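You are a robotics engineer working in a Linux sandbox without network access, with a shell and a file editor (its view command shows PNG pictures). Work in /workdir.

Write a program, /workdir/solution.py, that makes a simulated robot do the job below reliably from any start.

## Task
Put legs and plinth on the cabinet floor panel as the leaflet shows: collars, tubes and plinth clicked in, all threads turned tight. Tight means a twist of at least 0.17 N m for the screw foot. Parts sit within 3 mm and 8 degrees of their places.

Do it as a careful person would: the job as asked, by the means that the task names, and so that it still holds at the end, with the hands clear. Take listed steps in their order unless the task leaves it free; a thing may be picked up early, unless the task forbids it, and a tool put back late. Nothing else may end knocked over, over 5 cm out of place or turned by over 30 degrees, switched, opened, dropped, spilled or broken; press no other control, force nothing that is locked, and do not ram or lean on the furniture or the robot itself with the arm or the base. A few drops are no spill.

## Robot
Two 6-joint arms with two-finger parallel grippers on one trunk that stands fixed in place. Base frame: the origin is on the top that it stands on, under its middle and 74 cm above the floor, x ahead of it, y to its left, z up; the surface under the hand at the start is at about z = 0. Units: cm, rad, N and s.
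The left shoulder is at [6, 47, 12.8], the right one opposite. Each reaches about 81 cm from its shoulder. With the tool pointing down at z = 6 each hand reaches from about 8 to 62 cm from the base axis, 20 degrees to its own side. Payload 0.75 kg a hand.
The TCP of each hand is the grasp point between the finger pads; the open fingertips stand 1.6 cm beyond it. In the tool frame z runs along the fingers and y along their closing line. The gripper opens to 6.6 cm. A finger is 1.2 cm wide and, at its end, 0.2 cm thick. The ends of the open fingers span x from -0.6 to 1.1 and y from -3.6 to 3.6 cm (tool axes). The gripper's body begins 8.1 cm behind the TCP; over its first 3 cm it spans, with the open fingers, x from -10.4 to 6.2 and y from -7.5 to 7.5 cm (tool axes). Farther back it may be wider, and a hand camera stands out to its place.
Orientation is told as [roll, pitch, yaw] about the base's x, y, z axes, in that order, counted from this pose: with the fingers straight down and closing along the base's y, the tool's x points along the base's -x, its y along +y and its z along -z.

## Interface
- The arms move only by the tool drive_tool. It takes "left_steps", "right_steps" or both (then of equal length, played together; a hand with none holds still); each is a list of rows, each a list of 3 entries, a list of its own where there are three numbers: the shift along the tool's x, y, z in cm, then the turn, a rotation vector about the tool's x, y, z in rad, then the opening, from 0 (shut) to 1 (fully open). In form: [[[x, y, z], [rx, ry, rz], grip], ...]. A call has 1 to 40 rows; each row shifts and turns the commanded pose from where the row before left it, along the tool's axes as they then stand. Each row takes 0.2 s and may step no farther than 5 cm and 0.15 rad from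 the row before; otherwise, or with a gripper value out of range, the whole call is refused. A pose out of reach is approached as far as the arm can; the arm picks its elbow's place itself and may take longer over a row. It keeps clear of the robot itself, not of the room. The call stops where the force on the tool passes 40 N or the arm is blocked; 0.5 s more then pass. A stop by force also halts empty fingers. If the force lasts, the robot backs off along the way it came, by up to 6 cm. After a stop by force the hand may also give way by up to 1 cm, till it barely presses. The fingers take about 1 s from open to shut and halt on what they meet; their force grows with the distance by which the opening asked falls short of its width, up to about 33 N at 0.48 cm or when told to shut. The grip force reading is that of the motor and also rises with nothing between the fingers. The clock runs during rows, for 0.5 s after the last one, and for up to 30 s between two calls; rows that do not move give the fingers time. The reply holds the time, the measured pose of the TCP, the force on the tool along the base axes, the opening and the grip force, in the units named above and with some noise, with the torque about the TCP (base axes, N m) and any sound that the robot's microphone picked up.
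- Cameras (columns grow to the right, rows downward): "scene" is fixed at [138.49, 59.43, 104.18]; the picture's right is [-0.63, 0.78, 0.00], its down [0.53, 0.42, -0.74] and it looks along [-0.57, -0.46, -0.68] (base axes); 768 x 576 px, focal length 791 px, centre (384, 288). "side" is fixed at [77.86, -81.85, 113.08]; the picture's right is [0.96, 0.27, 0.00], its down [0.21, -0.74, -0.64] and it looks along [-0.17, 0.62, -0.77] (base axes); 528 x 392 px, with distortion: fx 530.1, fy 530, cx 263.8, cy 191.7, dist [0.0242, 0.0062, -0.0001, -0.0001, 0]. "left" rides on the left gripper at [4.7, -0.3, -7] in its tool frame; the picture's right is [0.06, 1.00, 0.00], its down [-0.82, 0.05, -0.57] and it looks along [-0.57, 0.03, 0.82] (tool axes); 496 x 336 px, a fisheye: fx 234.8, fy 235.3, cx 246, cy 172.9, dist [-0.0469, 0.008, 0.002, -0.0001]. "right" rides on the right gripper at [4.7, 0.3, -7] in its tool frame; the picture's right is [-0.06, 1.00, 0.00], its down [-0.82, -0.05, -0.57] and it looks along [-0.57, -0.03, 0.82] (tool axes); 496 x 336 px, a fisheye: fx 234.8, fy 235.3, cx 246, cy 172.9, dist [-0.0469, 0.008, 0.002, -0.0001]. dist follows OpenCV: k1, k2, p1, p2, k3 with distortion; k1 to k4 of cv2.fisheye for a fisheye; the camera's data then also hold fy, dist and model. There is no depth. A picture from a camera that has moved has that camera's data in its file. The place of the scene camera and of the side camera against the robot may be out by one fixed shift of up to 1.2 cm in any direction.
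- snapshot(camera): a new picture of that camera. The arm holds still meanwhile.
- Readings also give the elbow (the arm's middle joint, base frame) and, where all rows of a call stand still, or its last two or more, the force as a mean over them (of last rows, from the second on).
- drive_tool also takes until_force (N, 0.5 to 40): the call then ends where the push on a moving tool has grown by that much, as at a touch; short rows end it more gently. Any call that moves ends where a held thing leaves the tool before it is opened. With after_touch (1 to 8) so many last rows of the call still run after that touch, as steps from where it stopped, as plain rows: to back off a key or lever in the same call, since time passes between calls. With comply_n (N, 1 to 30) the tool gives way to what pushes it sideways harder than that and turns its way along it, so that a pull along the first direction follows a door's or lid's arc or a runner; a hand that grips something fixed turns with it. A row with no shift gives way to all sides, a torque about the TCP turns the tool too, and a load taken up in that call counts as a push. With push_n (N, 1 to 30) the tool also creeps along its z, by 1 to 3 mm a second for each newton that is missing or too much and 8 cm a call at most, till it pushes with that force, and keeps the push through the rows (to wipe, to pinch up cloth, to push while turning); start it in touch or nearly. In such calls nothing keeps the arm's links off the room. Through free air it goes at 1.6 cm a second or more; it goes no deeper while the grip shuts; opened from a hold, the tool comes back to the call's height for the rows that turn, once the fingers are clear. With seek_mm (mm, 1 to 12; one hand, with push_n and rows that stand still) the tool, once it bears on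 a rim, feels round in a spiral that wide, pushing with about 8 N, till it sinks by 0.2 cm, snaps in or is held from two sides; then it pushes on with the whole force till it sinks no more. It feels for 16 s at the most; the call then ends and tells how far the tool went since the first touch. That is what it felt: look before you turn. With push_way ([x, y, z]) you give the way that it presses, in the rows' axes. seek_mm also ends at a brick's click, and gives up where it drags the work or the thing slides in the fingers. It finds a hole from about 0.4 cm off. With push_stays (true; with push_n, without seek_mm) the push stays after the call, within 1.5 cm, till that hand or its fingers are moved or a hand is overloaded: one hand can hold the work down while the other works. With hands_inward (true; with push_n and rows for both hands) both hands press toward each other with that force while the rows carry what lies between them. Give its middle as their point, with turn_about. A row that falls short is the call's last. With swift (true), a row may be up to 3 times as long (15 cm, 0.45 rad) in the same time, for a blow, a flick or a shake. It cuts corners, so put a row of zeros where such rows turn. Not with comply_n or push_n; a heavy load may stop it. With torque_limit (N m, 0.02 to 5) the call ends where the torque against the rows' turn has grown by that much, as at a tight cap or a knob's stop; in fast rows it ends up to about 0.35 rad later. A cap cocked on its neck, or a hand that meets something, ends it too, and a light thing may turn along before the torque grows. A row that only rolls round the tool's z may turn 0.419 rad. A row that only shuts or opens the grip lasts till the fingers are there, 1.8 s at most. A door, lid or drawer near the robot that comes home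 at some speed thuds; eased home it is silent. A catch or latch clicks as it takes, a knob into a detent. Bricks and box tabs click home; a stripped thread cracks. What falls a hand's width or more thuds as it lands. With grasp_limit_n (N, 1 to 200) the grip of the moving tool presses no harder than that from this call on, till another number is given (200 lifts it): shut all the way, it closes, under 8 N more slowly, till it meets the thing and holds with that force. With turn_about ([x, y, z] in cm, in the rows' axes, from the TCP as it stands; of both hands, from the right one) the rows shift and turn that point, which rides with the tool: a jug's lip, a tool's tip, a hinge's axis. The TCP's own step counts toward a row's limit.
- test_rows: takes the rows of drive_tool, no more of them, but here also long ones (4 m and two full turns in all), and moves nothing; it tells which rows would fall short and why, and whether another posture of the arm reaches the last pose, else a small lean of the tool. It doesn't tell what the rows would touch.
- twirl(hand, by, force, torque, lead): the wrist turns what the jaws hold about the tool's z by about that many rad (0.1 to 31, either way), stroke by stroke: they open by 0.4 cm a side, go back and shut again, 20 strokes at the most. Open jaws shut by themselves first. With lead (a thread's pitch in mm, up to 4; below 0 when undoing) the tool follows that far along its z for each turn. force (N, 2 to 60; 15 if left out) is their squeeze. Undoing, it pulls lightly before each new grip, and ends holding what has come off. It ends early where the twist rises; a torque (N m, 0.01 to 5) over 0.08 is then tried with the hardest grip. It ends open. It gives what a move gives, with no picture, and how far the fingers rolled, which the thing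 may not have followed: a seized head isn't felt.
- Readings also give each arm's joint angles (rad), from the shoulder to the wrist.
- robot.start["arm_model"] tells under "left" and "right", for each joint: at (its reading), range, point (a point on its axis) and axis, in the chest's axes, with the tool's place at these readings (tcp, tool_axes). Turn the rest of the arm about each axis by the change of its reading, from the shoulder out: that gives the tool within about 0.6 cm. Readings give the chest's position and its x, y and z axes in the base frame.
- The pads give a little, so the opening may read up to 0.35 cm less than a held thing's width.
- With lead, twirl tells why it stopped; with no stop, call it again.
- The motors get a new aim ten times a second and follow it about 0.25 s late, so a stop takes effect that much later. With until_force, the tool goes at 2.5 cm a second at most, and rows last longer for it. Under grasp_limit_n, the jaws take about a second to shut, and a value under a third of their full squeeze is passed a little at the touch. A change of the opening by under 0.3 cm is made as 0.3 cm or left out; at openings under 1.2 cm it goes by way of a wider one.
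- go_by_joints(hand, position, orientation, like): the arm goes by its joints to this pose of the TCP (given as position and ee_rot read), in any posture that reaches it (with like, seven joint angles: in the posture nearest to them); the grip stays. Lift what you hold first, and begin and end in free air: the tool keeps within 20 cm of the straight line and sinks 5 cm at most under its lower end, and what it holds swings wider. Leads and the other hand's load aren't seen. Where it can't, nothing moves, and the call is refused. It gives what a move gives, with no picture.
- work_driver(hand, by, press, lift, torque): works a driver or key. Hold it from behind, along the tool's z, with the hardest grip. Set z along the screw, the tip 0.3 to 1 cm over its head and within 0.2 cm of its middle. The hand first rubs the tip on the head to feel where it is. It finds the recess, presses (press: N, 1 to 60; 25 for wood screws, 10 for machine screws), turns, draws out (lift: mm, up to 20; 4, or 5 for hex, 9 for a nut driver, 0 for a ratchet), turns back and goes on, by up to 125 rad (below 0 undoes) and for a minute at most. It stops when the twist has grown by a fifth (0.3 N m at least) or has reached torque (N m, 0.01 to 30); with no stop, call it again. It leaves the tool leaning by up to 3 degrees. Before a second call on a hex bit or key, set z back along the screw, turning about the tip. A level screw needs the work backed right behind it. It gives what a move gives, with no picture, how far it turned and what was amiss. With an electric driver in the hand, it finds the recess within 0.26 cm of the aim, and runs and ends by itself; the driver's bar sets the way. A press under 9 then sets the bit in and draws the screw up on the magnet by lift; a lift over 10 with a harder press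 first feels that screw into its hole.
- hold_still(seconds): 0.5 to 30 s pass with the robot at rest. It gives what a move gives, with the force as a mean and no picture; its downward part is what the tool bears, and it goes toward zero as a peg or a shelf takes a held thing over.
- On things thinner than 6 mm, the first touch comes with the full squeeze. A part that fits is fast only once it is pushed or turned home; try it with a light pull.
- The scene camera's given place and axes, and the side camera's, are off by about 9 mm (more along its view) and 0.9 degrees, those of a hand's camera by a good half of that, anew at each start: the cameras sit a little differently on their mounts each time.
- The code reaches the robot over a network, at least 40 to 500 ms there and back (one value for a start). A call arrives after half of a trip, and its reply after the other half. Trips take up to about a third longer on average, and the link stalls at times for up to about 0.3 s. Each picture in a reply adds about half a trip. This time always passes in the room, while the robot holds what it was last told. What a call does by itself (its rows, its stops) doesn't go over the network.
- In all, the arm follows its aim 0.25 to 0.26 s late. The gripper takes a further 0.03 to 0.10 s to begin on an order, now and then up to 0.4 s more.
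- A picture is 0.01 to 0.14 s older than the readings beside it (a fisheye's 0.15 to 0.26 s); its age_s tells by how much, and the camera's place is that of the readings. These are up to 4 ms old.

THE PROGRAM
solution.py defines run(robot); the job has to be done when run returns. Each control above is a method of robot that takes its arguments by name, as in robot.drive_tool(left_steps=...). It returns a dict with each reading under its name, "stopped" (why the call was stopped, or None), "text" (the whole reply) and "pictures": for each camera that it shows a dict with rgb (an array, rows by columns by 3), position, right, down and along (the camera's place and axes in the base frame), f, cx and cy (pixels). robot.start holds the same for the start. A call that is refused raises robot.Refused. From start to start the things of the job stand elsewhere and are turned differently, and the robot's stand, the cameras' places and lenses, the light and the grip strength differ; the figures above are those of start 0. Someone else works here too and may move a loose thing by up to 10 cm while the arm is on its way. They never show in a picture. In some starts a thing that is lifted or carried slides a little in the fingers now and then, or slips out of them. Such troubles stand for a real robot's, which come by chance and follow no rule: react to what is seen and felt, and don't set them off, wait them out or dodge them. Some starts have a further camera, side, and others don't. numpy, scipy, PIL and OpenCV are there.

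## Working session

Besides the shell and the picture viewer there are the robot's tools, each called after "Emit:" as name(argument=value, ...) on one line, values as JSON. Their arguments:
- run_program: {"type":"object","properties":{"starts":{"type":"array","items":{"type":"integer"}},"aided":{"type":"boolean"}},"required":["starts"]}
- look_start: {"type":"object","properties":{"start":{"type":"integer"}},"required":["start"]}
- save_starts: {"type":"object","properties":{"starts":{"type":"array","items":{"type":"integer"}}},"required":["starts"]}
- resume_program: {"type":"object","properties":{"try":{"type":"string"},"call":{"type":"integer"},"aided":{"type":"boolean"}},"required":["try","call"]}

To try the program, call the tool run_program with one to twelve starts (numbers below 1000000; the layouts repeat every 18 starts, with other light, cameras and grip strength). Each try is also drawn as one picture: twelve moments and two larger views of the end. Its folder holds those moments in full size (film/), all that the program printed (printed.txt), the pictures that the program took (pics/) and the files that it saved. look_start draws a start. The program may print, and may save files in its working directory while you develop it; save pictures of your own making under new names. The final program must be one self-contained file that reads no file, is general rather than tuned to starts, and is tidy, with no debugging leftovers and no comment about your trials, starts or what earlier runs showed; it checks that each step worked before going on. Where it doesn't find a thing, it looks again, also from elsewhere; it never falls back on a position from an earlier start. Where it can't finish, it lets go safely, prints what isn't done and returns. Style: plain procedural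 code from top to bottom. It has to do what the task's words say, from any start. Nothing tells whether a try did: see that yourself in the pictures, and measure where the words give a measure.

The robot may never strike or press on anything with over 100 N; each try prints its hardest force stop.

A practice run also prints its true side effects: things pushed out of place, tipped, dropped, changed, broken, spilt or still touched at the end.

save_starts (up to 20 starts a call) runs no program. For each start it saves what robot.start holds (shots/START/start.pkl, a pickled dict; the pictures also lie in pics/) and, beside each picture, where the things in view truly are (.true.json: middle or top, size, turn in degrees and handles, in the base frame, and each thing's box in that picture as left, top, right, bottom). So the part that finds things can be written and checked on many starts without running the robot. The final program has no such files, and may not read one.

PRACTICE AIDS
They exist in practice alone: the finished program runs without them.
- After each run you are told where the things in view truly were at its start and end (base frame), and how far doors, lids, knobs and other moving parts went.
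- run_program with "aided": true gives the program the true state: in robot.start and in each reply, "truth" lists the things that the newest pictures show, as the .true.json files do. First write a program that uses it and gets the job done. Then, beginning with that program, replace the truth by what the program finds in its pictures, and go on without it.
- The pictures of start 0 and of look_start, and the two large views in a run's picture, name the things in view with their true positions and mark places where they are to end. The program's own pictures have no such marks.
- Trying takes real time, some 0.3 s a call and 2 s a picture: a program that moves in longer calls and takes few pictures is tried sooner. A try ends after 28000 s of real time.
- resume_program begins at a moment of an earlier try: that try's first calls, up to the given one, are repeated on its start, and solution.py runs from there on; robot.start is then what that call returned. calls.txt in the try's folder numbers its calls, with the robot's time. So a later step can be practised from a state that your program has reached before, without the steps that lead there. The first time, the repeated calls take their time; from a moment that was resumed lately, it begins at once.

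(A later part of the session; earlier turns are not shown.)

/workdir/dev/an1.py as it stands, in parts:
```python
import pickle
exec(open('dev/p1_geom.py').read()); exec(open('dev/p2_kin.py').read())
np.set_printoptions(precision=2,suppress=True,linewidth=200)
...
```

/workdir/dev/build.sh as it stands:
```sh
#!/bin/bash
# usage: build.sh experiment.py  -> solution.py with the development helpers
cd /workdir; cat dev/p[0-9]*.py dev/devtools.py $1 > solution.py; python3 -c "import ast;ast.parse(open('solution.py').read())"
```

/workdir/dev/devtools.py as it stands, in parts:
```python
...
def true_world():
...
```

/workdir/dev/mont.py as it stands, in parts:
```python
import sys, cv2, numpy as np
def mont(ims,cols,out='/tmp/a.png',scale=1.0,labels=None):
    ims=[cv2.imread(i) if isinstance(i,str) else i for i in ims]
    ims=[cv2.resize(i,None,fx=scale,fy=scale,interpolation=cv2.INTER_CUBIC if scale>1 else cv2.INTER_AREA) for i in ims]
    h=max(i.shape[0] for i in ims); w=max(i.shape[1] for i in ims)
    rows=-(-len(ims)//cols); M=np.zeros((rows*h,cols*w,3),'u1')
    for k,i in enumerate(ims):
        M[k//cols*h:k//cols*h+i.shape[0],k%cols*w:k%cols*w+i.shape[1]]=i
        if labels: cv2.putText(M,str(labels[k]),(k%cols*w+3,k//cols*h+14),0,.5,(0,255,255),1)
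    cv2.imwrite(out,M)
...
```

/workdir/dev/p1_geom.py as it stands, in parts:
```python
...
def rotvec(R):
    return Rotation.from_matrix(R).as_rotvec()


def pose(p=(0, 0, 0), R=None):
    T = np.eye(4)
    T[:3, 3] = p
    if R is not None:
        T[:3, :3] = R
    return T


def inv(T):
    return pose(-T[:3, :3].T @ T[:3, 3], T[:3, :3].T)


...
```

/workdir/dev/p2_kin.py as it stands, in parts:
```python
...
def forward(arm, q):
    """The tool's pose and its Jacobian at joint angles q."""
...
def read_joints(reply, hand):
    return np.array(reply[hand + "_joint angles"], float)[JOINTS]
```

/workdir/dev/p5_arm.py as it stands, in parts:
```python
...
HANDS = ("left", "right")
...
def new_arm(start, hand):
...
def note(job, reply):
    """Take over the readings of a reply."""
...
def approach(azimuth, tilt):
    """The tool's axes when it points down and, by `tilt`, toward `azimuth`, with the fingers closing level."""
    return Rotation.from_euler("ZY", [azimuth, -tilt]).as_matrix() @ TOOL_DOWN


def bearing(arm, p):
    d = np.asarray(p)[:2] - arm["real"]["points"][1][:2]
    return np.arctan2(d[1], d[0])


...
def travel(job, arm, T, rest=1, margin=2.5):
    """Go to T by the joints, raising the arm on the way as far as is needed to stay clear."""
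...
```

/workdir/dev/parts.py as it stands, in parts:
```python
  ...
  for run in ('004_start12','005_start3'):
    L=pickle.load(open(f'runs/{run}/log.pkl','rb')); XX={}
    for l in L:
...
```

```bash
cd /workdir; cat dev/p5_arm.py dev/devtools.py dev/e1.py
```

```text
# ---------------------------------------------------------------- knowing where a hand really is

HANDS = ("left", "right")
FULL_WIDTH = 6.6
# What is unknown of an arm: its joints' offsets, a nudge of its base and a nudge of its tool.
ARM_SPREAD = np.r_[0.015, 0.025, 0.04, 0.06, 0.06, 0.06, [1.5] * 3, 0.008, 0.008, 0.02, [0.3] * 3, [0.015] * 3]


def corrected_model(model, errors):
    base = nudged(pose(model["points"][1]), errors[6:12]) @ pose(-model["points"][1])
    return {"at": model["at"] - errors[:6], "range": model["range"], "points": put(base, model["points"]),
            "axes": model["axes"] @ base[:3, :3].T, "tool": base @ model["tool"] @ pose(errors[12:15], rot(errors[15:]))}


def new_arm(start, hand):
    model = arm_from_model(start["arm_model"][hand], pose(start["chest position"], np.array(start["chest axes"], float).T))
    q = inverse(model, read_pose(start, hand), read_joints(start, hand))[0]
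    mount = inv(read_pose(start, hand)) @ camera_pose(start["pictures"][hand])
    return {"hand": hand, "model": model, "real": model, "errors": np.zeros(18), "doubt": np.diag(ARM_SPREAD ** 2),
            "q": q, "aim": q, "q_seen": q, "told_mount": mount, "mount": mount, "width": start[hand + "_width"],
            "grip": 1.0, "held": None, "in_hand": None}


def tool_pose(arm):
    return forward(arm["real"], arm["q"])[0]


def note(job, reply):
    """Take over the readings of a reply."""
    for arm in job["arms"].values():
        arm["q"] = inverse(arm["model"], read_pose(reply, arm["hand"]), read_joints(reply, arm["hand"]))[0]
        arm["width"] = reply[arm["hand"] + "_width"]
        if arm["held"] is not None:
            arm["held"]["T"] = tool_pose(arm) @ arm["in_hand"]
    job["clicks"] += reply["text"].lower().count("click")
    return reply


def camera_slopes(arm):
    C = tool_pose(arm) @ arm["mount"]
    return np.stack([gap(forward(corrected_model(arm["model"], arm["errors"] + 1e-4 * e), arm["q"])[0] @ arm["mount"], C) * 1e4
                     for e in np.eye(18)], 1)


def snapshot(job, camera):
    return picture(job["robot"].snapshot(camera=camera)["pictures"][camera])


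def look(job, arm, learn=True):
    """Take a picture with the hand's camera and fit the hand's pose and the loose things to it."""
    pic = snapshot(job, arm["hand"])
    arm["q"] = inverse(arm["model"], camera_pose(pic) @ inv(arm["told_mount"]), arm["q"])[0]
    moved = min(1.0, np.linalg.norm(arm["q"] - arm["q_seen"]))
    arm["doubt"][12:, 12:] += covariance(0.05, 0.002) * (moved + 0.05)
    arm["q_seen"] = arm["q"]
    H = camera_slopes(arm)
    spread = H @ arm["doubt"] @ H.T + (covariance(0.02, 0.001) if learn else covariance(0.3, 0.015))
    guess = tool_pose(arm) @ arm["mount"]
    if arm["held"] is not None:
        arm["held"]["T"] = tool_pose(arm) @ arm["in_hand"]
    things = job["things"] + fingers(tool_pose(arm), arm["width"])
    used = [k for k, t in enumerate(job["things"]) if not t.get("held")]
    C, reaches = guess, (6, 4, 3, 2, 2)
    if np.trace(spread[3:, 3:]) > 0.015 ** 2:
        C, reaches = align_roughly(pic, guess, things, spread), (12, 8, 5, 3, 2, 2)
        things = job["things"] + fingers(C @ inv(arm["mount"]), arm["width"])
    free = {k: things[k]["spread"] for k in used if "spread" in things[k]}
    C, after, seen = fit(pic, C, things, spread, free, used, reaches)
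    for j, k in enumerate(free):
        things[k]["spread"] = after[6 + 6 * j:12 + 6 * j, 6 + 6 * j:12 + 6 * j] + covariance([0.03, 0.03, 1e-3], [1e-4, 1e-4, 0.003])
    if learn:
        gain = arm["doubt"] @ H.T @ np.linalg.inv(spread)
        arm["errors"] = arm["errors"] + gain @ gap(C, guess)
        arm["doubt"] = arm["doubt"] - gain @ (spread - after[:6, :6]) @ gain.T
        arm["real"] = corrected_model(arm["model"], arm["errors"])
    trace("look", arm, pic, C, things, seen, gap(C, guess))
    return pic, C, seen


def look_at_held(job, arm, pic, C, spread):
    """Fit the held part's place in the hand. Returns the share of its outline that was found."""
    tool = C @ inv(arm["mount"])
    held = arm["held"]
    held["T"] = tool @ arm["in_hand"]
    things = job["things"] + fingers(tool, arm["width"])
    k = next(k for k, t in enumerate(things) if t is held)
    _, _, seen = fit(pic, C, things, covariance(1e-3, 1e-4), {k: spread}, [k], (20, 14, 9, 6, 4, 3, 2, 2))
    change = gap(held["T"], tool @ arm["in_hand"])
    arm["in_hand"] = inv(tool) @ held["T"]
    trace("held", arm, pic, C, things, seen, change)
    return seen[k, 1] / max(seen[k, 0], 1)


# ---------------------------------------------------------------- moving

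def drive(job, arm, aims, rest=0, pace=1.0, **options):
    """Take the commanded pose through the given joint angles, with `rest` still rows at the end."""
    rows, T = [], forward(arm["model"], arm["aim"])[0]
    for aim in aims:
        start = arm["aim"]
        d = gap(forward(arm["model"], aim)[0], T)
        n = int(max(np.linalg.norm(d[:3]) / 3.0, np.linalg.norm(d[3:]) / 0.11, np.abs(aim - start).max() / 0.11) / pace) + 1
        for i in range(1, n + 1):
            step = inv(T) @ forward(arm["model"], start + (aim - start) * i / n)[0]
            rows.append([step[:3, 3].tolist(), rotvec(step[:3, :3]).tolist(), arm["grip"]])
            T = T @ step
        arm["aim"] = aim
    rows += [[[0, 0, 0], [0, 0, 0], arm["grip"]]] * rest
    for i in range(0, len(rows), 40):
        reply = note(job, job["robot"].drive_tool(**{arm["hand"] + "_steps": rows[i:i + 40]}, **options))
        trace("drive", arm, reply)
        if reply["stopped"]:
            arm["aim"] = arm["q"]
            break
    return reply


def set_grip(job, arm, width, rest=2, **options):
    arm["grip"] = float(np.clip(width / FULL_WIDTH, 0, 1))
    return drive(job, arm, [], rest, **options)


def shoulder_sag(arm, q):
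    """How far the shoulder stays behind its aim while it lifts the arm."""
    T = forward(arm["model"], q)[0]
    wrist = T[:3, 3] - 16 * T[:3, 2] - arm["model"]["points"][1]
    return float(np.interp(np.hypot(wrist[0], wrist[1]), [20, 38, 48, 57], [0.008, 0.02, 0.03, 0.04]))


def leading(arm, q, q_before):
    """The aim that brings the arm from q_before to q against the shoulder's friction."""
    lifting = np.clip((q_before[1] - q[1]) / 0.01, -1, 1)
    return q - np.array([0, shoulder_sag(arm, q) * (0.45 + 0.55 * lifting), 0, 0.005, 0.006, 0])


def follow(job, arm, qs, rest=0, pace=1.0):
    """Go through the given joint angles."""
    return drive(job, arm, [leading(arm, q, before) for q, before in zip(qs, [arm["q"]] + list(qs))], rest, pace)


def solve(arm, T, near=None):
    return inverse(arm["real"], T, arm["q"] if near is None else near)[0]


def line_to(arm, T, step=1.0):
    """Joint angles along the straight line from the tool's pose to T."""
    now, q, qs = tool_pose(arm), arm["q"], []
    d = gap(T, now)
    n = int(max(np.linalg.norm(d[:3]) / step, np.linalg.norm(d[3:]) / 0.1)) + 1
    for i in range(1, n + 1):
        q = solve(arm, nudged(now, d * i / n), q)
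        qs.append(q)
    return qs


def settle(job, arm, T, across=0.05, height=0.15, tries=8):
    """Correct the aim until the tool is at T. Returns what is left of the way."""
    for _ in range(tries):
        e = gap(T, tool_pose(arm))
        if np.hypot(e[0], e[1]) < across and abs(e[2]) < height and np.linalg.norm(e[3:]) < 0.02:
            break
        aim = inverse(arm["model"], nudged(forward(arm["model"], arm["aim"])[0], 0.9 * e), arm["aim"])[0]
        drive(job, arm, [aim], 1)
        trace("settle", arm, e, gap(T, tool_pose(arm)))
    return gap(T, tool_pose(arm))


def approach(azimuth, tilt):
    """The tool's axes when it points down and, by `tilt`, toward `azimuth`, with the fingers closing level."""
    return Rotation.from_euler("ZY", [azimuth, -tilt]).as_matrix() @ TOOL_DOWN


def bearing(arm, p):
    d = np.asarray(p)[:2] - arm["real"]["points"][1][:2]
    return np.arctan2(d[1], d[0])


def stretch(arm, T):
    """The distance from the shoulder to the wrist with the tool at T."""
    wrist = put(inv(arm["real"]["tool"]), arm["real"]["points"][4])
    return np.linalg.norm(T[..., :3, :3] @ wrist + T[..., :3, 3] - arm["real"]["points"][1], axis=-1)


def held_points(arm):
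    if arm["held"] is None:
        return np.zeros((0, 3))
    return put(arm["in_hand"], outline(arm["held"], np.array([0, 0, 1e3]))[::4, :3])


def obstacles(job, *but):
    return [t for t in job["things"] if not t.get("held") and not any(t is b for b in but)]


def path_clearance(job, arm, qs):
    points = np.vstack([hand_points(max(arm["width"], arm["grip"] * FULL_WIDTH)), held_points(arm)])
    steps = [qs[0]] + [a + (b - a) * f for a, b in zip(qs, qs[1:])
                       for f in np.linspace(0, 1, int(np.abs(b - a).max() / 0.05) + 2)[1:]]
    P = np.array([put(forward(arm["real"], q)[0], points) for q in steps])
    return distance(obstacles(job), P).min(1)


def travel(job, arm, T, rest=1, margin=2.5):
    """Go to T by the joints, raising the arm on the way as far as is needed to stay clear."""
    start, goal = arm["q"], solve(arm, T)
    margin = min(margin, path_clearance(job, arm, [start])[0] - 0.3, path_clearance(job, arm, [goal])[0] - 0.3)
    for lift in np.arange(0, 0.46, 0.05):
        up = np.array([0, -lift, 0, 0, 0, 0])
        qs = [start + up, goal + up, goal] if lift else [goal]
        if path_clearance(job, arm, [start] + qs).min() > margin:
            break
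    return follow(job, arm, qs, rest)

# ---- development only
import pickle, os, time
np.set_printoptions(precision=2, suppress=True, linewidth=200)
LOG = {"n": 0, "t": 0, "verbose": 1, "calls": 0}
def overlay(pic,C,things,used=None,s=2):
    im=cv2.resize((255*(pic['rgb'][...,::-1]/255.)**.75).astype('u1'),None,fx=s,fy=s,interpolation=cv2.INTER_CUBIC).copy()
    used=[k for k,t in enumerate(things) if t['kind']!='finger'] if used is None else used
    e=visible_edges(pic,C,things,used)
    if len(e['uv'])==0: return im
    off,f=find_edges(pic,e,2)
    for uv,o,ff in zip(e['uv'],off,f):
        cv2.rectangle(im,tuple(np.floor((uv+.5)*s-.5).astype(int)),tuple(np.floor((uv+.5)*s+.5).astype(int)),(0,255,0) if ff and abs(o)<1 else (0,0,255),-1)
    return im
def sixs(g): return f"{g[:3]} {np.round(np.degrees(g[3:]),1)}"
def trace(what, arm, *a):
    if what in ("look", "held"):
        pic, C, things, seen, g = a
        LOG["n"] += 1
        os.makedirs("ov", exist_ok=True)
        cv2.imwrite(f"ov/{LOG['n']:03d}_{what}.jpg", overlay(pic, C, things))
        pickle.dump(({k: v for k, v in pic.items() if k != "image"}, C, [{k: v for k, v in t.items() if k != "shape"} for t in things],
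                     {k: v for k, v in arm.items() if k != "held"} if arm else None), open(f"ov/{LOG['n']:03d}.pkl", "wb"))
        print(f"  {what} #{LOG['n']} t={LOG['t']} seen {seen.sum(0).round()} change {sixs(g)}")
    elif what == "drive":
        r = a[0]; LOG["t"] = r["t"]
        extra = [l for l in r["text"].split("\n") if not l.startswith(("left_", "right_", "chest", "t:", "left joints", "right joints"))]
        if extra or r["stopped"] or LOG["verbose"] > 1:
            print("  drive t", r["t"], tool_pose(arm)[:3, 3], "F", r[arm["hand"] + "_ft_force"], "w", arm["width"], r["stopped"], extra)
    elif what == "settle":
        if LOG["verbose"]: print("    settle", a[0][:3], "->", sixs(a[1]))
    else:
        print(" ", what, *a)
def true_world():
    K=pose([59.2,5.5,2.7])
    w=[thing('panel',K),thing('board',K)]
    for p in [(66.7,-20.5),(58.9,-29.5),(51.1,-20.5),(43.3,-29.5)]: w.append(thing('collar',pose([*p,.9])))
    for p in [(66.7,-29.5),(58.9,-20.5),(51.1,-29.5),(43.3,-20.5)]: w.append(thing('tube',pose([*p,.9])))
    for p in [(52.5,31.7),(43.8,31.7),(52.5,40.7),(43.8,40.7)]: w.append(thing('foot',pose([*p,.9])))
    for p in [(64.5,31.7),(64.5,40.7)]: w.append(thing('clip',pose([*p,.9])))
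    w.append(thing('plinth',pose([41.9,5.5,.9])))
    return w
def truth(job, kind=None, cam="scene"):
    r = job["robot"].snapshot(camera=cam)
    for t in r.get("truth", []):
        if kind is None or kind in t["name"]: print("   TRUTH", t["name"], t["centre"], "yaw", t["yaw"], "tilt", t["tilt"])
def checkpoint(job, name):
    r = job["robot"].hold_still(seconds=0.5); note(job, r)
    pickle.dump({k: v for k, v in job.items() if k != "robot"}, open(f"cp_{name}.pkl", "wb"))
    print("CHECKPOINT", name, "t", r["t"])
def restore(robot, path):
    job = pickle.load(open(path, "rb")); job["robot"] = robot
    for t in job["things"]: t["shape"] = SHAPES[t["kind"]]
    note(job, robot.start)
    return job
def run(robot):
    job = {"robot": robot, "clicks": 0, "arms": {h: new_arm(robot.start, h) for h in HANDS}, "things": true_world()}
    L, R = job["arms"]["left"], job["arms"]["right"]
    for arm in (L, R):
        arm["mount"], share = fit_mount(picture(robot.start["pictures"][arm["hand"]]), arm["mount"], arm["width"])
        print("mount", share, sixs(gap(arm["mount"], arm["told_mount"])))
    travel(job, L, pose([42, 32, 24], approach(-0.4, 0)))
    for p, t in (([44, -25, 22], 0), ([54, -12, 16], .35), ([60, -8, 12], .7)):
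        travel(job, R, pose(p, approach(bearing(R, p), t)), 2); look(job, R)
    part = job["things"][5]
    tilt = 0.70
    pad = np.array([0.3, 0, 0.8])
    def at(p, az): return pose(p, approach(az, tilt)) @ pose(-pad)
    G = at(part["T"][:3, 3] + [0, 0, 2.75], 0.6)
    print("clear", distance(obstacles(job, part), put(G, hand_points(6.6))).min())
    travel(job, R, shifted(G, [0, 0, 7]), 2); look(job, R)
    follow(job, R, line_to(R, shifted(G, [0, 0, 2.5])), 1); settle(job, R, shifted(G, [0, 0, 2.5]), .1, .3); look(job, R)
    follow(job, R, line_to(R, G), 1); settle(job, R, G); look(job, R)
    r = set_grip(job, R, 0, 4); print("width", R["width"], r["right_gripper_force"], sixs(gap(tool_pose(R), G)))
    R["held"] = part; part["held"] = True; R["in_hand"] = inv(tool_pose(R)) @ part["T"]
    follow(job, R, line_to(R, shifted(G, [0, 0, 9])), 1)
    hole = put(job["things"][0]["T"], HOLES[1]); az = bearing(R, hole)
    def over(h):
        T = pose(hole + [0, 0, h], rot([0, 0, az - 0.6])) @ inv(R["in_hand"]); return T
    travel(job, R, over(4), 2); settle(job, R, over(4), .2, .5)
    pic, C, _ = look(job, R); print("share", look_at_held(job, R, pic, C, covariance(.3, [.1, .1, 1e-3])), part["T"][:3, 3]); truth(job, "collar")
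    follow(job, R, line_to(R, over(.8)), 1); settle(job, R, over(.8))
    pic, C, _ = look(job, R); print("share", look_at_held(job, R, pic, C, covariance(.3, [.1, .1, 1e-3])), part["T"][:3, 3], part["T"][:3, 2])
    settle(job, R, over(.5))
    checkpoint(job, "a")
    LOG["verbose"] = 2
    way = (-UP @ tool_pose(R)[:3, :3]).tolist()
    for f in (5, 12, 20, 30):
        r = drive(job, R, [], 8, push_n=f, push_way=way); print(f, part["T"][:3, 3], R["q"])
        pic, C, _ = look(job, R, False); look_at_held(job, R, pic, C, covariance(.3, [.1, .1, 1e-3])); print(part["T"][:3, 3], part["T"][:3, 2])
    print(r["text"])
    truth(job, "collar")
```

View /workdir/start0/pics/000_scene.png

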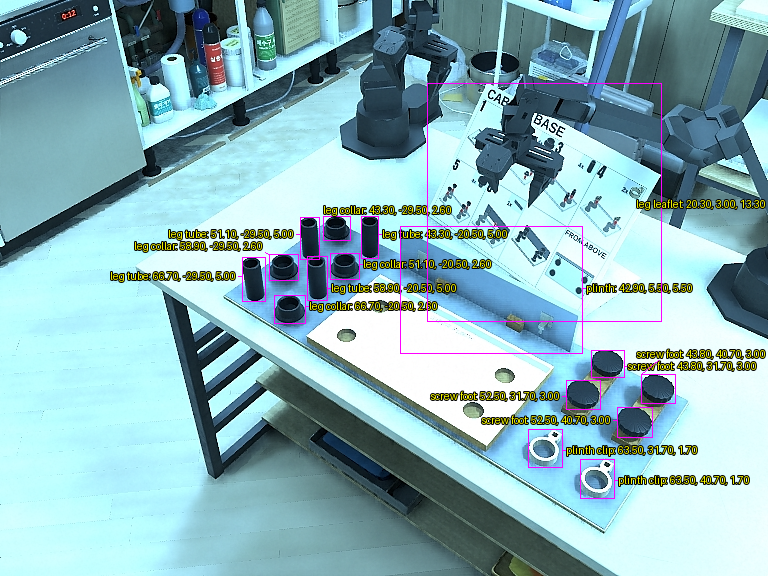

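```bash
cd /workdir; cat runs/006_start12/printed.txt | cut -c1-260; cat runs/006_start12/calls.txt | tail -40 | cut -c1-200; ls runs/006_start12
```

```text
mount 0.9285714285714286 [ 0.49 -0.11 -0.39] [ 0.1 -0.1 -0.1]
mount 0.9285714285714286 [-0.06 -0.06 -0.18] [-0.  -0.2 -0. ]
  look #1 t=5.8 seen [509. 476.] change [0.08 0.17 0.2 ] [-1.7  1.  -4.1]
  look #2 t=9.4 seen [461. 411.] change [-0.14  0.14 -0.08] [ 0.1  0.1 -0. ]
  look #3 t=12.4 seen [243. 215.] change [ 0.06 -0.01 -0.  ] [-0.  -0.1  0.1]
clear 1.7608612565731445
  look #4 t=17.5 seen [492. 387.] change [-0.09 -0.01 -0.2 ] [0.2 0.  0.1]
    settle [-0.28 -0.07 -0.64] -> [-0.11  0.08 -0.01] [ 0.3  0.2 -0. ]
    settle [-0.11  0.08 -0.01] -> [ 0.05 -0.05  0.09] [-0.3 -0.  -0. ]
  look #5 t=22.8 seen [434. 303.] change [ 0.02 -0.07 -0.03] [-0.  0.  0.]
    settle [-0.26 -0.16 -0.69] -> [-0.1  -0.14 -0.06] [-0.2  0.6 -0.4]
    settle [-0.1  -0.14 -0.06] -> [0.15 0.06 0.23] [ 0.3 -0.4  0.1]
    settle [0.15 0.06 0.23] -> [0.21 0.16 0.3 ] [ 0.6 -0.6  0. ]
    settle [0.21 0.16 0.3 ] -> [0.05 0.   0.12] [-0.1 -0.1 -0. ]
  look #6 t=30.8 seen [345. 239.] change [-0.06 -0.03 -0.05] [-0.1  0.1  0.1]
width 4.18 33.1 [-0.02  0.03 -0.07] [ 0.2  0.2 -0.2]
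  look #7 t=42.3 seen [178. 149.] change [0.02 0.06 0.03] [-0.1 -0.1 -0.2]
  held #8 t=42.3 seen [68. 67.] change [0.04 0.08 0.05] [ 0.1 -0.4  0. ]
share 0.9852941176470589 [65.4  -7.95  6.54]
   TRUTH leg collar [66.7, -20.5, 2.6] yaw 90.0 tilt 0
   TRUTH leg collar [58.9, -29.5, 2.6] yaw 90.0 tilt 0
   TRUTH leg collar [51.1, -20.5, 2.6] yaw 90.0 tilt 0
   TRUTH leg collar [65.4, -8.0, 8.2] yaw 89.0 tilt 0
    settle [-0.13 -0.08  0.02] -> [ 0.08 -0.24  0.08] [-0.1 -0.3 -0.3]
    settle [ 0.08 -0.24  0.08] -> [0.   0.02 0.35] [ 0.  -0.5 -0. ]
    settle [0.   0.02 0.35] -> [0.05 0.09 0.79] [ 0.2 -0.5 -0.1]
    settle [0.05 0.09 0.79] -> [0.05 0.21 0.78] [ 0.6 -0.3  0.3]
    settle [0.05 0.21 0.78] -> [-0.01 -0.   -0.07] [ 0.2 -0.1 -0.2]
  look #9 t=51.3 seen [106.  78.] change [ 0.    0.   -0.02] [-0. -0. -0.]
  held #10 t=51.3 seen [71. 57.] change [ 0.  0. -0.] [ 0.1 -0.1 -0. ]
share 0.8028169014084507 [65.19 -8.06  3.55] [0. 0. 1.]
    settle [ 0.01  0.05 -0.36] -> [-0.06 -0.02 -0.47] [ 0.   0.2 -0.2]
    settle [-0.06 -0.02 -0.47] -> [-0.12 -0.05 -0.17] [-0.4  0.4  0.3]
    settle [-0.12 -0.05 -0.17] -> [-0.13  0.   -0.14] [-0.3  0.4  0.3]
    settle [-0.13  0.   -0.14] -> [ 0.05  0.05 -0.03] [ 0.1 -0.1 -0.1]
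    settle [ 0.05  0.05 -0.03] -> [ 0.06  0.04 -0.05] [ 0.1 -0.1 -0.1]
    settle [ 0.06  0.04 -0.05] -> [ 0.07  0.04 -0.07] [ 0.1 -0.1 -0.1]
    settle [ 0.07  0.04 -0.07] -> [ 0.07 -0.01 -0.11] [-0.  -0.1  0. ]
    settle [ 0.07 -0.01 -0.11] -> [-0.07 -0.09 -0.6 ] [-0.4  0.3 -0.1]
CHECKPOINT a t 62.6
  drive t 64.9 [65.3  -7.93  6.56] F [2.1, 2.4, 5.2] w 4.18 None []
5 [65.67 -7.67  3.14] [ 0.58  0.93  0.78  0.03  0.68 -0.08]
  look #11 t=64.9 seen [96. 71.] change [ 0.06 -0.03  0.03] [ 0.1 -0.1 -0.1]
  held #12 t=64.9 seen [71. 52.] change [ 0.01  0.   -0.  ] [ 0.1  0.1 -0. ]
[65.68 -7.71  3.1 ] [-0.03 -0.02  1.  ]
  drive t 68.2 [65.74 -7.58  6.05] F [2.7, 2.7, 14.6] w 4.18 None []
12 [66.22 -7.26  2.65] [ 0.58  0.94  0.79  0.03  0.62 -0.08]
  look #13 t=68.2 seen [77. 54.] change [ 0.03 -0.03  0.05] [-0.  -0.  -0.1]
  held #14 t=68.2 seen [71. 48.] change [-0.03 -0.02  0.01] [-0.3  0.6  0. ]
[66.22 -7.35  2.71] [-0.05 -0.03  1.  ]
  drive t 71.4 [66.28 -7.24  5.92] F [4.5, 3.2, 22.0] w 4.18 None []
20 [66.84 -6.86  2.55] [ 0.58  0.95  0.8   0.03  0.57 -0.09]
  look #15 t=71.4 seen [85. 51.] change [-0.04 -0.06  0.09] [-0.  -0.1  0. ]
  held #16 t=71.4 seen [74. 48.] change [-0.19 -0.13  0.07] [-2.7  3.9 -0. ]
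[66.58 -7.1   2.71] [-0.01 -0.01  1.  ]
  drive t 74.5 [66.77 -6.95  5.9 ] F [6.4, 3.7, 1.6] w 4.18 stopped in row 7 (right hand): the force on the tool passed its limit at 40 N (the readings are from after the stop); the commanded pose is now the measured one ['stops so far: 1, the hardest at 40 N'
30 [67.25 -6.64  2.62] [ 0.58  0.96  0.8   0.04  0.52 -0.09]
  look #17 t=74.5 seen [87. 47.] change [ 0.01 -0.08 -0.03] [ 0.  -0.2  0. ]
  held #18 t=74.5 seen [62. 46.] change [-0.1  -0.06  0.09] [-1.1  1.7 -0. ]
[67.15 -6.79  2.69] [-0.01 -0.01  1.  ]
t: 74.5
left_position: [41.96, 32.25, 24.58]
left_ee_rot: [-0.009, -0.028, -0.395]
left_ft_force: [3.9, -0.8, 3.2]
left_mean force: [1.8, -0.94, 0.27]
left_moment: [0.13, 0.29, 0.04]
left_width: 6.6
left_gripper_force: 0.0
left_joint angles: [0.384, 0.082, 0.0, 1.41, 0.009, 1.621, -0.01]
left_elbow: [13.81, 43.8, 42.2]
right_position: [66.62, -6.96, 6.49]
right_ee_rot: [-0.056, -0.861, 0.676]
right_ft_force: [6.4, 3.7, 1.6]
right_mean force: [-13.94, -8.14, 23.76]
right_moment: [-0.2, 0.32, 0.02]
right_width: 4.18
right_gripper_force: 33.0
right_joint angles: [0.579, 0.963, 0.0, 0.794, 0.035, 0.524, -0.094]
right_elbow: [29.51, -31.69, 24.99]
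right joints allow a turn about the tool's z of: [3.142, -2.967]
chest position: [0.01, -0.0, 12.81]
chest axes: [[1.0, 0.0, 0.0001], [0.0, 1.0, 0.0], [-0.0001, 0.0, 1.0]]
stops so far: 1, the hardest at 40 N
stopped in row 7 (right hand): the force on the tool passed its limit at 40 N (the readings are from after the stop); the commanded pose is now the measured one
   TRUTH leg collar [66.7, -20.5, 2.6] yaw 90.0 tilt 0
   TRUTH leg collar [58.9, -29.5, 2.6] yaw 90.0 tilt 0
   TRUTH leg collar [51.1, -20.5, 2.6] yaw 90.0 tilt 0
   TRUTH leg collar [67.1, -6.8, 4.4] yaw 89.0 tilt 0
10 20.4 s drive_tool
11 21.6 s drive_tool
12 22.8 s drive_tool
13 23.0 s snapshot
14 25.9 s drive_tool
15 27.1 s drive_tool
16 28.4 s drive_tool
17 29.6 s drive_tool
18 30.8 s drive_tool
19 31.0 s snapshot
20 33.6 s drive_tool
21 37.4 s drive_tool
22 42.3 s drive_tool
23 42.6 s snapshot
24 43.3 s snapshot
25 45.2 s drive_tool
26 46.3 s drive_tool
27 47.6 s drive_tool
28 48.8 s drive_tool
29 50.0 s drive_tool
30 51.3 s drive_tool
31 51.5 s snapshot
32 53.1 s drive_tool
33 54.3 s drive_tool
34 55.5 s drive_tool
35 56.6 s drive_tool
36 57.8 s drive_tool
37 59.0 s drive_tool
38 60.1 s drive_tool
39 61.3 s drive_tool
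40 62.6 s hold_still
41 64.9 s drive_tool
42 65.2 s snapshot
43 68.2 s drive_tool
44 68.5 s snapshot
45 71.4 s drive_tool
46 71.7 s snapshot
47 74.5 s drive_tool
48 74.8 s snapshot
49 75.6 s snapshot
calls.txt
cp_a.pkl
film
film.png
ov
pics
printed.txt
solution.py
```

```bash
cd /workdir; cat > dev/e2.py <<'EOF'
def run(robot):
    job = {"robot": robot, "clicks": 0, "arms": {h: new_arm(robot.start, h) for h in HANDS}, "things": true_world()}
    L, R = job["arms"]["left"], job["arms"]["right"]
    log = []
    def rec(tag, r):
        log.append(dict(tag=tag, t=r["t"], aim=R["aim"].copy(), q=R["q"].copy(), qr=read_joints(r, "right"), F=r["right_ft_force"], M=r["right_moment"], Fm=r.get("right_mean force")))
    def rows_to(aims, rest=0):
        rows, T = [], forward(R["model"], R["aim"])[0]
        for a in aims:
            step = inv(T) @ forward(R["model"], a)[0]; T = T @ step
            rows.append([step[:3, 3].tolist(), rotvec(step[:3, :3]).tolist(), 1.0])
        rows += [[[0, 0, 0], [0, 0, 0], 1.0]] * rest
        R["aim"] = aims[-1]
        r = note(job, robot.drive_tool(right_steps=rows))
        if r["stopped"]: print(r["stopped"]); R["aim"] = R["q"]
        return r
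    travel(job, L, pose([42, 32, 24], approach(-0.4, 0)))
    amp = np.array([0.02, 0.035, 0.025, 0.03, 0.02, 0.03])
    for name, p, t in (("A", [64.5, -8.5, 17], 0.7), ("B", [48, -25, 20], .2)):
        travel(job, R, pose(p, approach(bearing(R, p), t)), 2)
        a0 = R["q"] - [0, .02, 0, 0, 0, 0]
        for s in np.r_[np.linspace(0, 1, 7), np.linspace(1, -1, 13)[1:], np.linspace(-1, .66, 11)[1:]]:
            rec(name + "stair", rows_to([a0 + s * amp]))
        for s in (1, 2, 4, 8):
            rec(name + "hold", note(job, robot.hold_still(seconds=s)))
        for k, s in enumerate((0, -.3, .3, 0.2, 0.1, 0)):
            c = a0 + s * amp
            d = np.array([0.008, 0.03, 0.015, 0.01, 0.008, 0.01]) * (1 if k < 3 else .7)
            rec(name + "dither", rows_to([c + d * f * (-1) ** i for i, f in enumerate([.6, 1, 1, .9, .8, .7, .6, .5, .3])] + [c]))
            rec(name + "hold", note(job, robot.hold_still(seconds=1)))
    pickle.dump((log, R["model"]), open("log.pkl", "wb"))
EOF
dev/build.sh dev/e2.py
```

```text
(no output)
```

Emit:
run_program(starts=[12,5], aided=true)

```text
start 12: the program crashed; ended at 55 s after 36 calls; force stops 0; side effects: none; picture: runs/007_start12/film.png
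truly, at the start (base frame, cm): plinth clip middle [63.5, 31.7, 1.7], turned 90.0 degrees; plinth clip middle [63.5, 40.7, 1.7], turned 90.0 degrees; leg collar middle [66.7, -20.5, 2.6], turned 90.0 degrees; leg tube middle [66.7, -29.5, 5.0], turned 90.0 degrees; screw foot middle [52.5, 31.7, 3.0], turned 90.0 degrees; leg collar middle [58.9, -29.5, 2.6], turned 90.0 degrees; leg tube middle [58.9, -20.5, 5.0], turned 90.0 degrees; screw foot middle [43.8, 31.7, 3.0], turned 90.0 degrees; leg collar middle [51.1, -20.5, 2.6], turned 90.0 degrees; leg tube middle [51.1, -29.5, 5.0], turned 90.0 degrees; screw foot middle [52.5, 40.7, 3.0], turned 90.0 degrees; leg collar middle [43.3, -29.5, 2.6], turned 90.0 degrees; leg tube middle [43.3, -20.5, 5.0], turned 90.0 degrees; screw foot middle [43.8, 40.7, 3.0], turned 90.0 degrees; plinth middle [42.9, 5.5, 5.5], turned 90.0 degrees; leg leaflet middle [22.9, 2.3, 13.3], turned 89.0 degrees
truly, at the end (base frame, cm): plinth clip middle [63.5, 31.7, 1.7], turned 90.0 degrees; plinth clip middle [63.5, 40.7, 1.7], turned 90.0 degrees; leg collar middle [66.7, -20.5, 2.6], turned 90.0 degrees; leg tube middle [66.7, -29.5, 5.0], turned 90.0 degrees; screw foot middle [52.5, 31.7, 3.0], turned 90.0 degrees; leg collar middle [58.9, -29.5, 2.6], turned 90.0 degrees; leg tube middle [58.9, -20.5, 5.0], turned 90.0 degrees; screw foot middle [43.8, 31.7, 3.0], turned 90.0 degrees; leg collar middle [51.1, -20.5, 2.6], turned 90.0 degrees; leg tube middle [51.1, -29.5, 5.0], turned 90.0 degrees; screw foot middle [52.5, 40.7, 3.0], turned 90.0 degrees; leg collar middle [43.3, -29.5, 2.6], turned 90.0 degrees; leg tube middle [43.3, -20.5, 5.0], turned 90.0 degrees; screw foot middle [43.8, 40.7, 3.0], turned 90.0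 degrees; plinth middle [42.9, 5.5, 5.5], turned 90.0 degrees; cabinet floor panel middle [59.2, 5.5, 1.8], turned 90.0 degrees
Traceback (most recent call last):
  File "solution.py", line 789, in run
    rec(name + "dither", rows_to([c + d * f * (-1) ** i for i, f in enumerate([.6, 1, 1, .9, .8, .7, .6, .5, .3])] + [c]))
                         ~~~~~~~^^^^^^^^^^^^^^^^^^^^^^^^^^^^^^^^^^^^^^^^^^^^^^^^^^^^^^^^^^^^^^^^^^^^^^^^^^^^^^^^^^^^^^^^^
  File "solution.py", line 774, in rows_to
    r = note(job, robot.drive_tool(right_steps=rows))
                  ~~~~~~~~~~~~~~~~^^^^^^^^^^^^^^^^^^
Refused: row 3 steps farther than a row can; nothing moved

start 5: the program crashed; ended at 55 s after 36 calls; force stops 0; side effects: none; picture: runs/007_start5/film.png
truly, at the start (base frame, cm): plinth clip middle [63.5, 31.7, 1.7], turned 90.0 degrees; plinth clip middle [63.5, 40.7, 1.7], turned 90.0 degrees; leg collar middle [66.7, -20.5, 2.6], turned 90.0 degrees; leg tube middle [66.7, -29.5, 5.0], turned 90.0 degrees; screw foot middle [52.5, 31.7, 3.0], turned 90.0 degrees; leg collar middle [58.9, -29.5, 2.6], turned 90.0 degrees; leg tube middle [58.9, -20.5, 5.0], turned 90.0 degrees; screw foot middle [43.8, 31.7, 3.0], turned 90.0 degrees; leg collar middle [51.1, -20.5, 2.6], turned 90.0 degrees; leg tube middle [51.1, -29.5, 5.0], turned 90.0 degrees; screw foot middle [52.5, 40.7, 3.0], turned 90.0 degrees; leg collar middle [43.3, -29.5, 2.6], turned 90.0 degrees; leg tube middle [43.3, -20.5, 5.0], turned 90.0 degrees; screw foot middle [43.8, 40.7, 3.0], turned 90.0 degrees; plinth middle [42.9, 5.5, 5.5], turned 90.0 degrees; leg leaflet middle [17.6, 2.4, 13.3], turned 88.0 degrees
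truly, at the end (base frame, cm): plinth clip middle [63.5, 31.7, 1.7], turned 90.0 degrees; plinth clip middle [63.5, 40.7, 1.7], turned 90.0 degrees; leg collar middle [66.7, -20.5, 2.6], turned 90.0 degrees; leg tube middle [66.7, -29.5, 5.0], turned 90.0 degrees; screw foot middle [52.5, 31.7, 3.0], turned 90.0 degrees; leg collar middle [58.9, -29.5, 2.6], turned 90.0 degrees; leg tube middle [58.9, -20.5, 5.0], turned 90.0 degrees; screw foot middle [43.8, 31.7, 3.0], turned 90.0 degrees; leg collar middle [51.1, -20.5, 2.6], turned 90.0 degrees; leg tube middle [51.1, -29.5, 5.0], turned 90.0 degrees; screw foot middle [52.5, 40.7, 3.0], turned 90.0 degrees; leg collar middle [43.3, -29.5, 2.6], turned 90.0 degrees; leg tube middle [43.3, -20.5, 5.0], turned 90.0 degrees; screw foot middle [43.8, 40.7, 3.0], turned 90.0 degrees; plinth middle [42.9, 5.5, 5.5], turned 90.0 degrees; cabinet floor panel middle [59.2, 5.5, 1.8], turned 90.0 degrees
Traceback (most recent call last):
  File "solution.py", line 789, in run
    rec(name + "dither", rows_to([c + d * f * (-1) ** i for i, f in enumerate([.6, 1, 1, .9, .8, .7, .6, .5, .3])] + [c]))
                         ~~~~~~~^^^^^^^^^^^^^^^^^^^^^^^^^^^^^^^^^^^^^^^^^^^^^^^^^^^^^^^^^^^^^^^^^^^^^^^^^^^^^^^^^^^^^^^^^
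  File "solution.py", line 774, in rows_to
    r = note(job, robot.drive_tool(right_steps=rows))
                  ~~~~~~~~~~~~~~~~^^^^^^^^^^^^^^^^^^
Refused: row 3 steps farther than a row can; nothing moved
```

```bash
cd /workdir; sed -i 's/d = np.array(\[0.008, 0.03, 0.015, 0.01, 0.008, 0.01\])/d = np.array([0.008, 0.028, -0.015, 0.01, 0.008, 0.01])/' dev/e2.py; dev/build.sh dev/e2.py
```

```text
(no output)
```

Emit:
run_program(starts=[12,5], aided=true)

```text
start 12: the program ran to its end; ended at 159 s after 93 calls; force stops 0; side effects: none; picture: runs/008_start12/film.png
truly, at the start (base frame, cm): plinth clip middle [63.5, 31.7, 1.7], turned 90.0 degrees; plinth clip middle [63.5, 40.7, 1.7], turned 90.0 degrees; leg collar middle [66.7, -20.5, 2.6], turned 90.0 degrees; leg tube middle [66.7, -29.5, 5.0], turned 90.0 degrees; screw foot middle [52.5, 31.7, 3.0], turned 90.0 degrees; leg collar middle [58.9, -29.5, 2.6], turned 90.0 degrees; leg tube middle [58.9, -20.5, 5.0], turned 90.0 degrees; screw foot middle [43.8, 31.7, 3.0], turned 90.0 degrees; leg collar middle [51.1, -20.5, 2.6], turned 90.0 degrees; leg tube middle [51.1, -29.5, 5.0], turned 90.0 degrees; screw foot middle [52.5, 40.7, 3.0], turned 90.0 degrees; leg collar middle [43.3, -29.5, 2.6], turned 90.0 degrees; leg tube middle [43.3, -20.5, 5.0], turned 90.0 degrees; screw foot middle [43.8, 40.7, 3.0], turned 90.0 degrees; plinth middle [42.9, 5.5, 5.5], turned 90.0 degrees; leg leaflet middle [22.9, 2.3, 13.3], turned 89.0 degrees
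truly, at the end (base frame, cm): plinth clip middle [63.5, 31.7, 1.7], turned 90.0 degrees; plinth clip middle [63.5, 40.7, 1.7], turned 90.0 degrees; leg collar middle [66.7, -20.5, 2.6], turned 90.0 degrees; leg tube middle [66.7, -29.5, 5.0], turned 90.0 degrees; screw foot middle [52.5, 31.7, 3.0], turned 90.0 degrees; leg collar middle [58.9, -29.5, 2.6], turned 90.0 degrees; leg tube middle [58.9, -20.5, 5.0], turned 90.0 degrees; screw foot middle [43.8, 31.7, 3.0], turned 90.0 degrees; leg collar middle [51.1, -20.5, 2.6], turned 90.0 degrees; leg tube middle [51.1, -29.5, 5.0], turned 90.0 degrees; screw foot middle [52.5, 40.7, 3.0], turned 90.0 degrees; leg collar middle [43.3, -29.5, 2.6], turned 90.0 degrees; leg tube middle [43.3, -20.5, 5.0], turned 90.0 degrees; screw foot middle [43.8, 40.7, 3.0], turned 90.0 degrees; plinth middle [42.9, 5.5, 5.5], turned 90.0 degrees; cabinet floor panel middle [59.2, 5.5, 1.8], turned 90.0 degrees

start 5: the program ran to its end; ended at 160 s after 93 calls; force stops 0; side effects: none; picture: runs/008_start5/film.png
truly, at the start (base frame, cm): plinth clip middle [63.5, 31.7, 1.7], turned 90.0 degrees; plinth clip middle [63.5, 40.7, 1.7], turned 90.0 degrees; leg collar middle [66.7, -20.5, 2.6], turned 90.0 degrees; leg tube middle [66.7, -29.5, 5.0], turned 90.0 degrees; screw foot middle [52.5, 31.7, 3.0], turned 90.0 degrees; leg collar middle [58.9, -29.5, 2.6], turned 90.0 degrees; leg tube middle [58.9, -20.5, 5.0], turned 90.0 degrees; screw foot middle [43.8, 31.7, 3.0], turned 90.0 degrees; leg collar middle [51.1, -20.5, 2.6], turned 90.0 degrees; leg tube middle [51.1, -29.5, 5.0], turned 90.0 degrees; screw foot middle [52.5, 40.7, 3.0], turned 90.0 degrees; leg collar middle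 [43.3, -29.5, 2.6], turned 90.0 degrees; leg tube middle [43.3, -20.5, 5.0], turned 90.0 degrees; screw foot middle [43.8, 40.7, 3.0], turned 90.0 degrees; plinth middle [42.9, 5.5, 5.5], turned 90.0 degrees; leg leaflet middle [17.6, 2.4, 13.3], turned 88.0 degrees
truly, at the end (base frame, cm): plinth clip middle [63.5, 31.7, 1.7], turned 90.0 degrees; plinth clip middle [63.5, 40.7, 1.7], turned 90.0 degrees; leg collar middle [66.7, -20.5, 2.6], turned 90.0 degrees; leg tube middle [66.7, -29.5, 5.0], turned 90.0 degrees; screw foot middle [52.5, 31.7, 3.0], turned 90.0 degrees; leg collar middle [58.9, -29.5, 2.6], turned 90.0 degrees; leg tube middle [58.9, -20.5, 5.0], turned 90.0 degrees; screw foot middle [43.8, 31.7, 3.0], turned 90.0 degrees; leg collar middle [51.1, -20.5, 2.6], turned 90.0 degrees; leg tube middle [51.1, -29.5, 5.0], turned 90.0 degrees; screw foot middle [52.5, 40.7, 3.0], turned 90.0 degrees; leg collar middle [43.3, -29.5, 2.6], turned 90.0 degrees; leg tube middle [43.3, -20.5, 5.0], turned 90.0 degrees; screw foot middle [43.8, 40.7, 3.0], turned 90.0 degrees; plinth middle [42.9, 5.5, 5.5], turned 90.0 degrees; cabinet floor panel middle [59.2, 5.5, 1.8], turned 90.0 degrees
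```

```bash
cd /workdir; ls runs
```

```text
003_start12
004_start12
005_start3
006_start12
007_start12
007_start5
008_start12
008_start5
```

```bash
cd /workdir; cat > dev/an9.py <<'EOF'
import pickle,sys,numpy as np
import matplotlib; matplotlib.use('Agg'); import matplotlib.pyplot as plt
exec(open('dev/p1_geom.py').read()); exec(open('dev/p2_kin.py').read())
np.set_printoptions(precision=1,suppress=True,linewidth=200)
fig,ax=plt.subplots(4,6,figsize=(18,11))
for k,(run,name) in enumerate([(r,n) for r in ('008_start12','008_start5') for n in 'AB']):
    log,model=pickle.load(open(f'runs/{run}/log.pkl','rb'))
    L=[l for l in log if l['tag'][0]==name]
    a0=L[0]['aim']
    for j in range(6):
        for tag,st in (('stair','.-'),('hold','rx'),('dither','go')):
            S=[l for l in L if l['tag'][1:]==tag]
            ax[k,j].plot([(l['aim'][j]-a0[j])*1e3 for l in S],[(l['qr'][j]-a0[j])*1e3 for l in S],st,ms=4)
        S=[l for l in L if l['tag'][1:]=='stair']
        ax[k,j].plot([(l['aim'][j]-a0[j])*1e3 for l in S],[(l['q'][j]-a0[j])*1e3 for l in S],'k:',lw=.7)
        ax[k,j].plot([-30,30],[-30,30],'y-',lw=.5); ax[k,j].grid(); ax[k,j].set_title(f'{run} {name} j{j}')
    # stiffness from the force readings
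    X=[];Y=[]
    for l in L:
        T,J=forward(model,l['q']); J=J.copy(); J[:3]/=100
        Y.append(J.T@np.r_[l['F'],l['M']]); X.append(l['qr']-l['aim'])
    X=np.array(X);Y=np.array(Y)
    print(run,name,'q',a0*100)
    print('  K',np.array([np.polyfit(X[:,j],Y[:,j],1)[0] for j in range(6)]),'zero at mrad',np.array([np.polyfit(Y[:,j],X[:,j],1)[1]*1e3 for j in range(6)]),'corr',np.array([np.corrcoef(X[:,j],Y[:,j])[0,1]*100 for j in range(6)]))
plt.tight_layout(); plt.savefig('/tmp/a.png',dpi=80)
EOF
python3 dev/an9.py
```

```text
Traceback (most recent call last):
  File "/workdir/dev/an9.py", line 2, in <module>
    import matplotlib; matplotlib.use('Agg'); import matplotlib.pyplot as plt
    ^^^^^^^^^^^^^^^^^
ModuleNotFoundError: No module named 'matplotlib'
```

```bash
cd /workdir; cat > dev/plot.py <<'EOF'
import numpy as np, cv2
COL=[(200,80,0),(0,0,220),(0,160,0),(0,0,0),(0,170,220),(180,0,180),(150,150,0),(120,120,120)]
def panel(series,title='',w=300,h=260,equal=False):
    """series: list of (x,y,line)"""
    im=np.full((h,w,3),255,'u1')
    X=np.concatenate([np.asarray(s[0],float) for s in series]);Y=np.concatenate([np.asarray(s[1],float) for s in series])
    x0,x1,y0,y1=X.min(),X.max()+1e-9,Y.min(),Y.max()+1e-9
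    f=lambda x,y:(int(35+(x-x0)/(x1-x0)*(w-45)),int(h-22-(y-y0)/(y1-y0)*(h-45)))
    def ticks(a,b):
        s=10**np.floor(np.log10((b-a)/3)); s*= 5 if (b-a)/s>15 else 2 if (b-a)/s>7 else 1
        return np.arange(np.ceil(a/s)*s,b,s)
    for t in ticks(x0,x1): cv2.line(im,f(t,y0),f(t,y1),(225,225,225)); cv2.putText(im,f'{t:.4g}',(f(t,y0)[0]-10,h-8),0,.35,(0,0,0))
    for t in ticks(y0,y1): cv2.line(im,f(x0,t),f(x1,t),(225,225,225)); cv2.putText(im,f'{t:.4g}',(1,f(x0,t)[1]+3),0,.35,(0,0,0))
    for k,s in enumerate(series):
        P=[f(x,y) for x,y in zip(s[0],s[1])]
        if len(s)<3 or s[2]:
            for a,b in zip(P,P[1:]): cv2.line(im,a,b,COL[k%8],1,cv2.LINE_AA)
        for p in P: cv2.circle(im,p,2,COL[k%8],-1)
    cv2.putText(im,title,(35,14),0,.42,(0,0,0))
    return im
def save(panels,cols,path='/tmp/a.png'):
    while len(panels)%cols: panels.append(np.full_like(panels[0],255))
    cv2.imwrite(path,np.vstack([np.hstack(panels[i:i+cols]) for i in range(0,len(panels),cols)]))
EOF
cat > dev/an9.py <<'EOF'
import pickle,sys,numpy as np
sys.path.insert(0,'dev'); from plot import *
exec(open('dev/p1_geom.py').read()); exec(open('dev/p2_kin.py').read())
np.set_printoptions(precision=1,suppress=True,linewidth=200)
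P=[]
for k,(run,name) in enumerate([(r,n) for r in ('008_start12','008_start5') for n in 'AB']):
    log,model=pickle.load(open(f'runs/{run}/log.pkl','rb'))
    L=[l for l in log if l['tag'][0]==name]
    a0=L[0]['aim']
    for j in range(6):
        s=[]
        for tag in ('stair','hold','dither'):
            S=[l for l in L if l['tag'][1:]==tag]
            s.append(([(l['aim'][j]-a0[j])*1e3 for l in S],[(l['qr'][j]-a0[j])*1e3 for l in S],tag=='stair'))
        S=[l for l in L if l['tag'][1:]=='stair']
        s.append(([(l['aim'][j]-a0[j])*1e3 for l in S],[(l['q'][j]-a0[j])*1e3 for l in S],False))
        P.append(panel(s,f'{run} {name} j{j}',260,230))
    X=[];Y=[]
    for l in L:
        T,J=forward(model,l['q']); J=J.copy(); J[:3]/=100
        Y.append(J.T@np.r_[l['F'],l['M']]); X.append(l['qr']-l['aim'])
    X=np.array(X);Y=np.array(Y)
    print(run,name,'q',a0*100)
    print('  K',np.array([np.polyfit(X[:,j],Y[:,j],1)[0] for j in range(6)]),'zero at mrad',np.array([np.polyfit(Y[:,j],X[:,j],1)[1]*1e3 for j in range(6)]),'corr',np.array([np.corrcoef(X[:,j],Y[:,j])[0,1]*100 for j in range(6)]))
save(P,6)
EOF
python3 dev/an9.py
```

```text
008_start12 A q [ 58.4 100.9  25.6   0.1 117.6   0.5]
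  K [ 72.1  49.3 -15.   12.6  38.5   4.9] zero at mrad [ 1.1  3.2 32.1  7.8 -4.8  5.5] corr [ 40.2  69.2 -50.9  41.4  52.7  43. ]
008_start12 B q [ 49.1  24.5 133.7   0.6 134.1   0.3]
  K [107.7 102.8 311.5  40.8  74.4   2.4] zero at mrad [ 0.1  8.6  9.  13.6  3.4  0.3] corr [61.  80.5 59.2 63.9 23.7 21.8]
008_start5 A q [ 58.3  97.9  29.4   0.2 115.8   0.2]
  K [91.4 64.4 -7.9 28.3 13.8  2.5] zero at mrad [ -0.5  47.  -69.8   3.3  38.9   1.2] corr [ 49.8  69.4 -21.2  65.8  34.4  17.4]
008_start5 B q [ 48.6  24.1 132.8   0.3 133.8   0.1]
  K [103.9 110.3 140.   35.9 126.8   5.4] zero at mrad [-2.9  4.7  3.7  7.3 -0.1 -3.4] corr [65.7 84.7 35.4 51.1 40.9 50.2]
```

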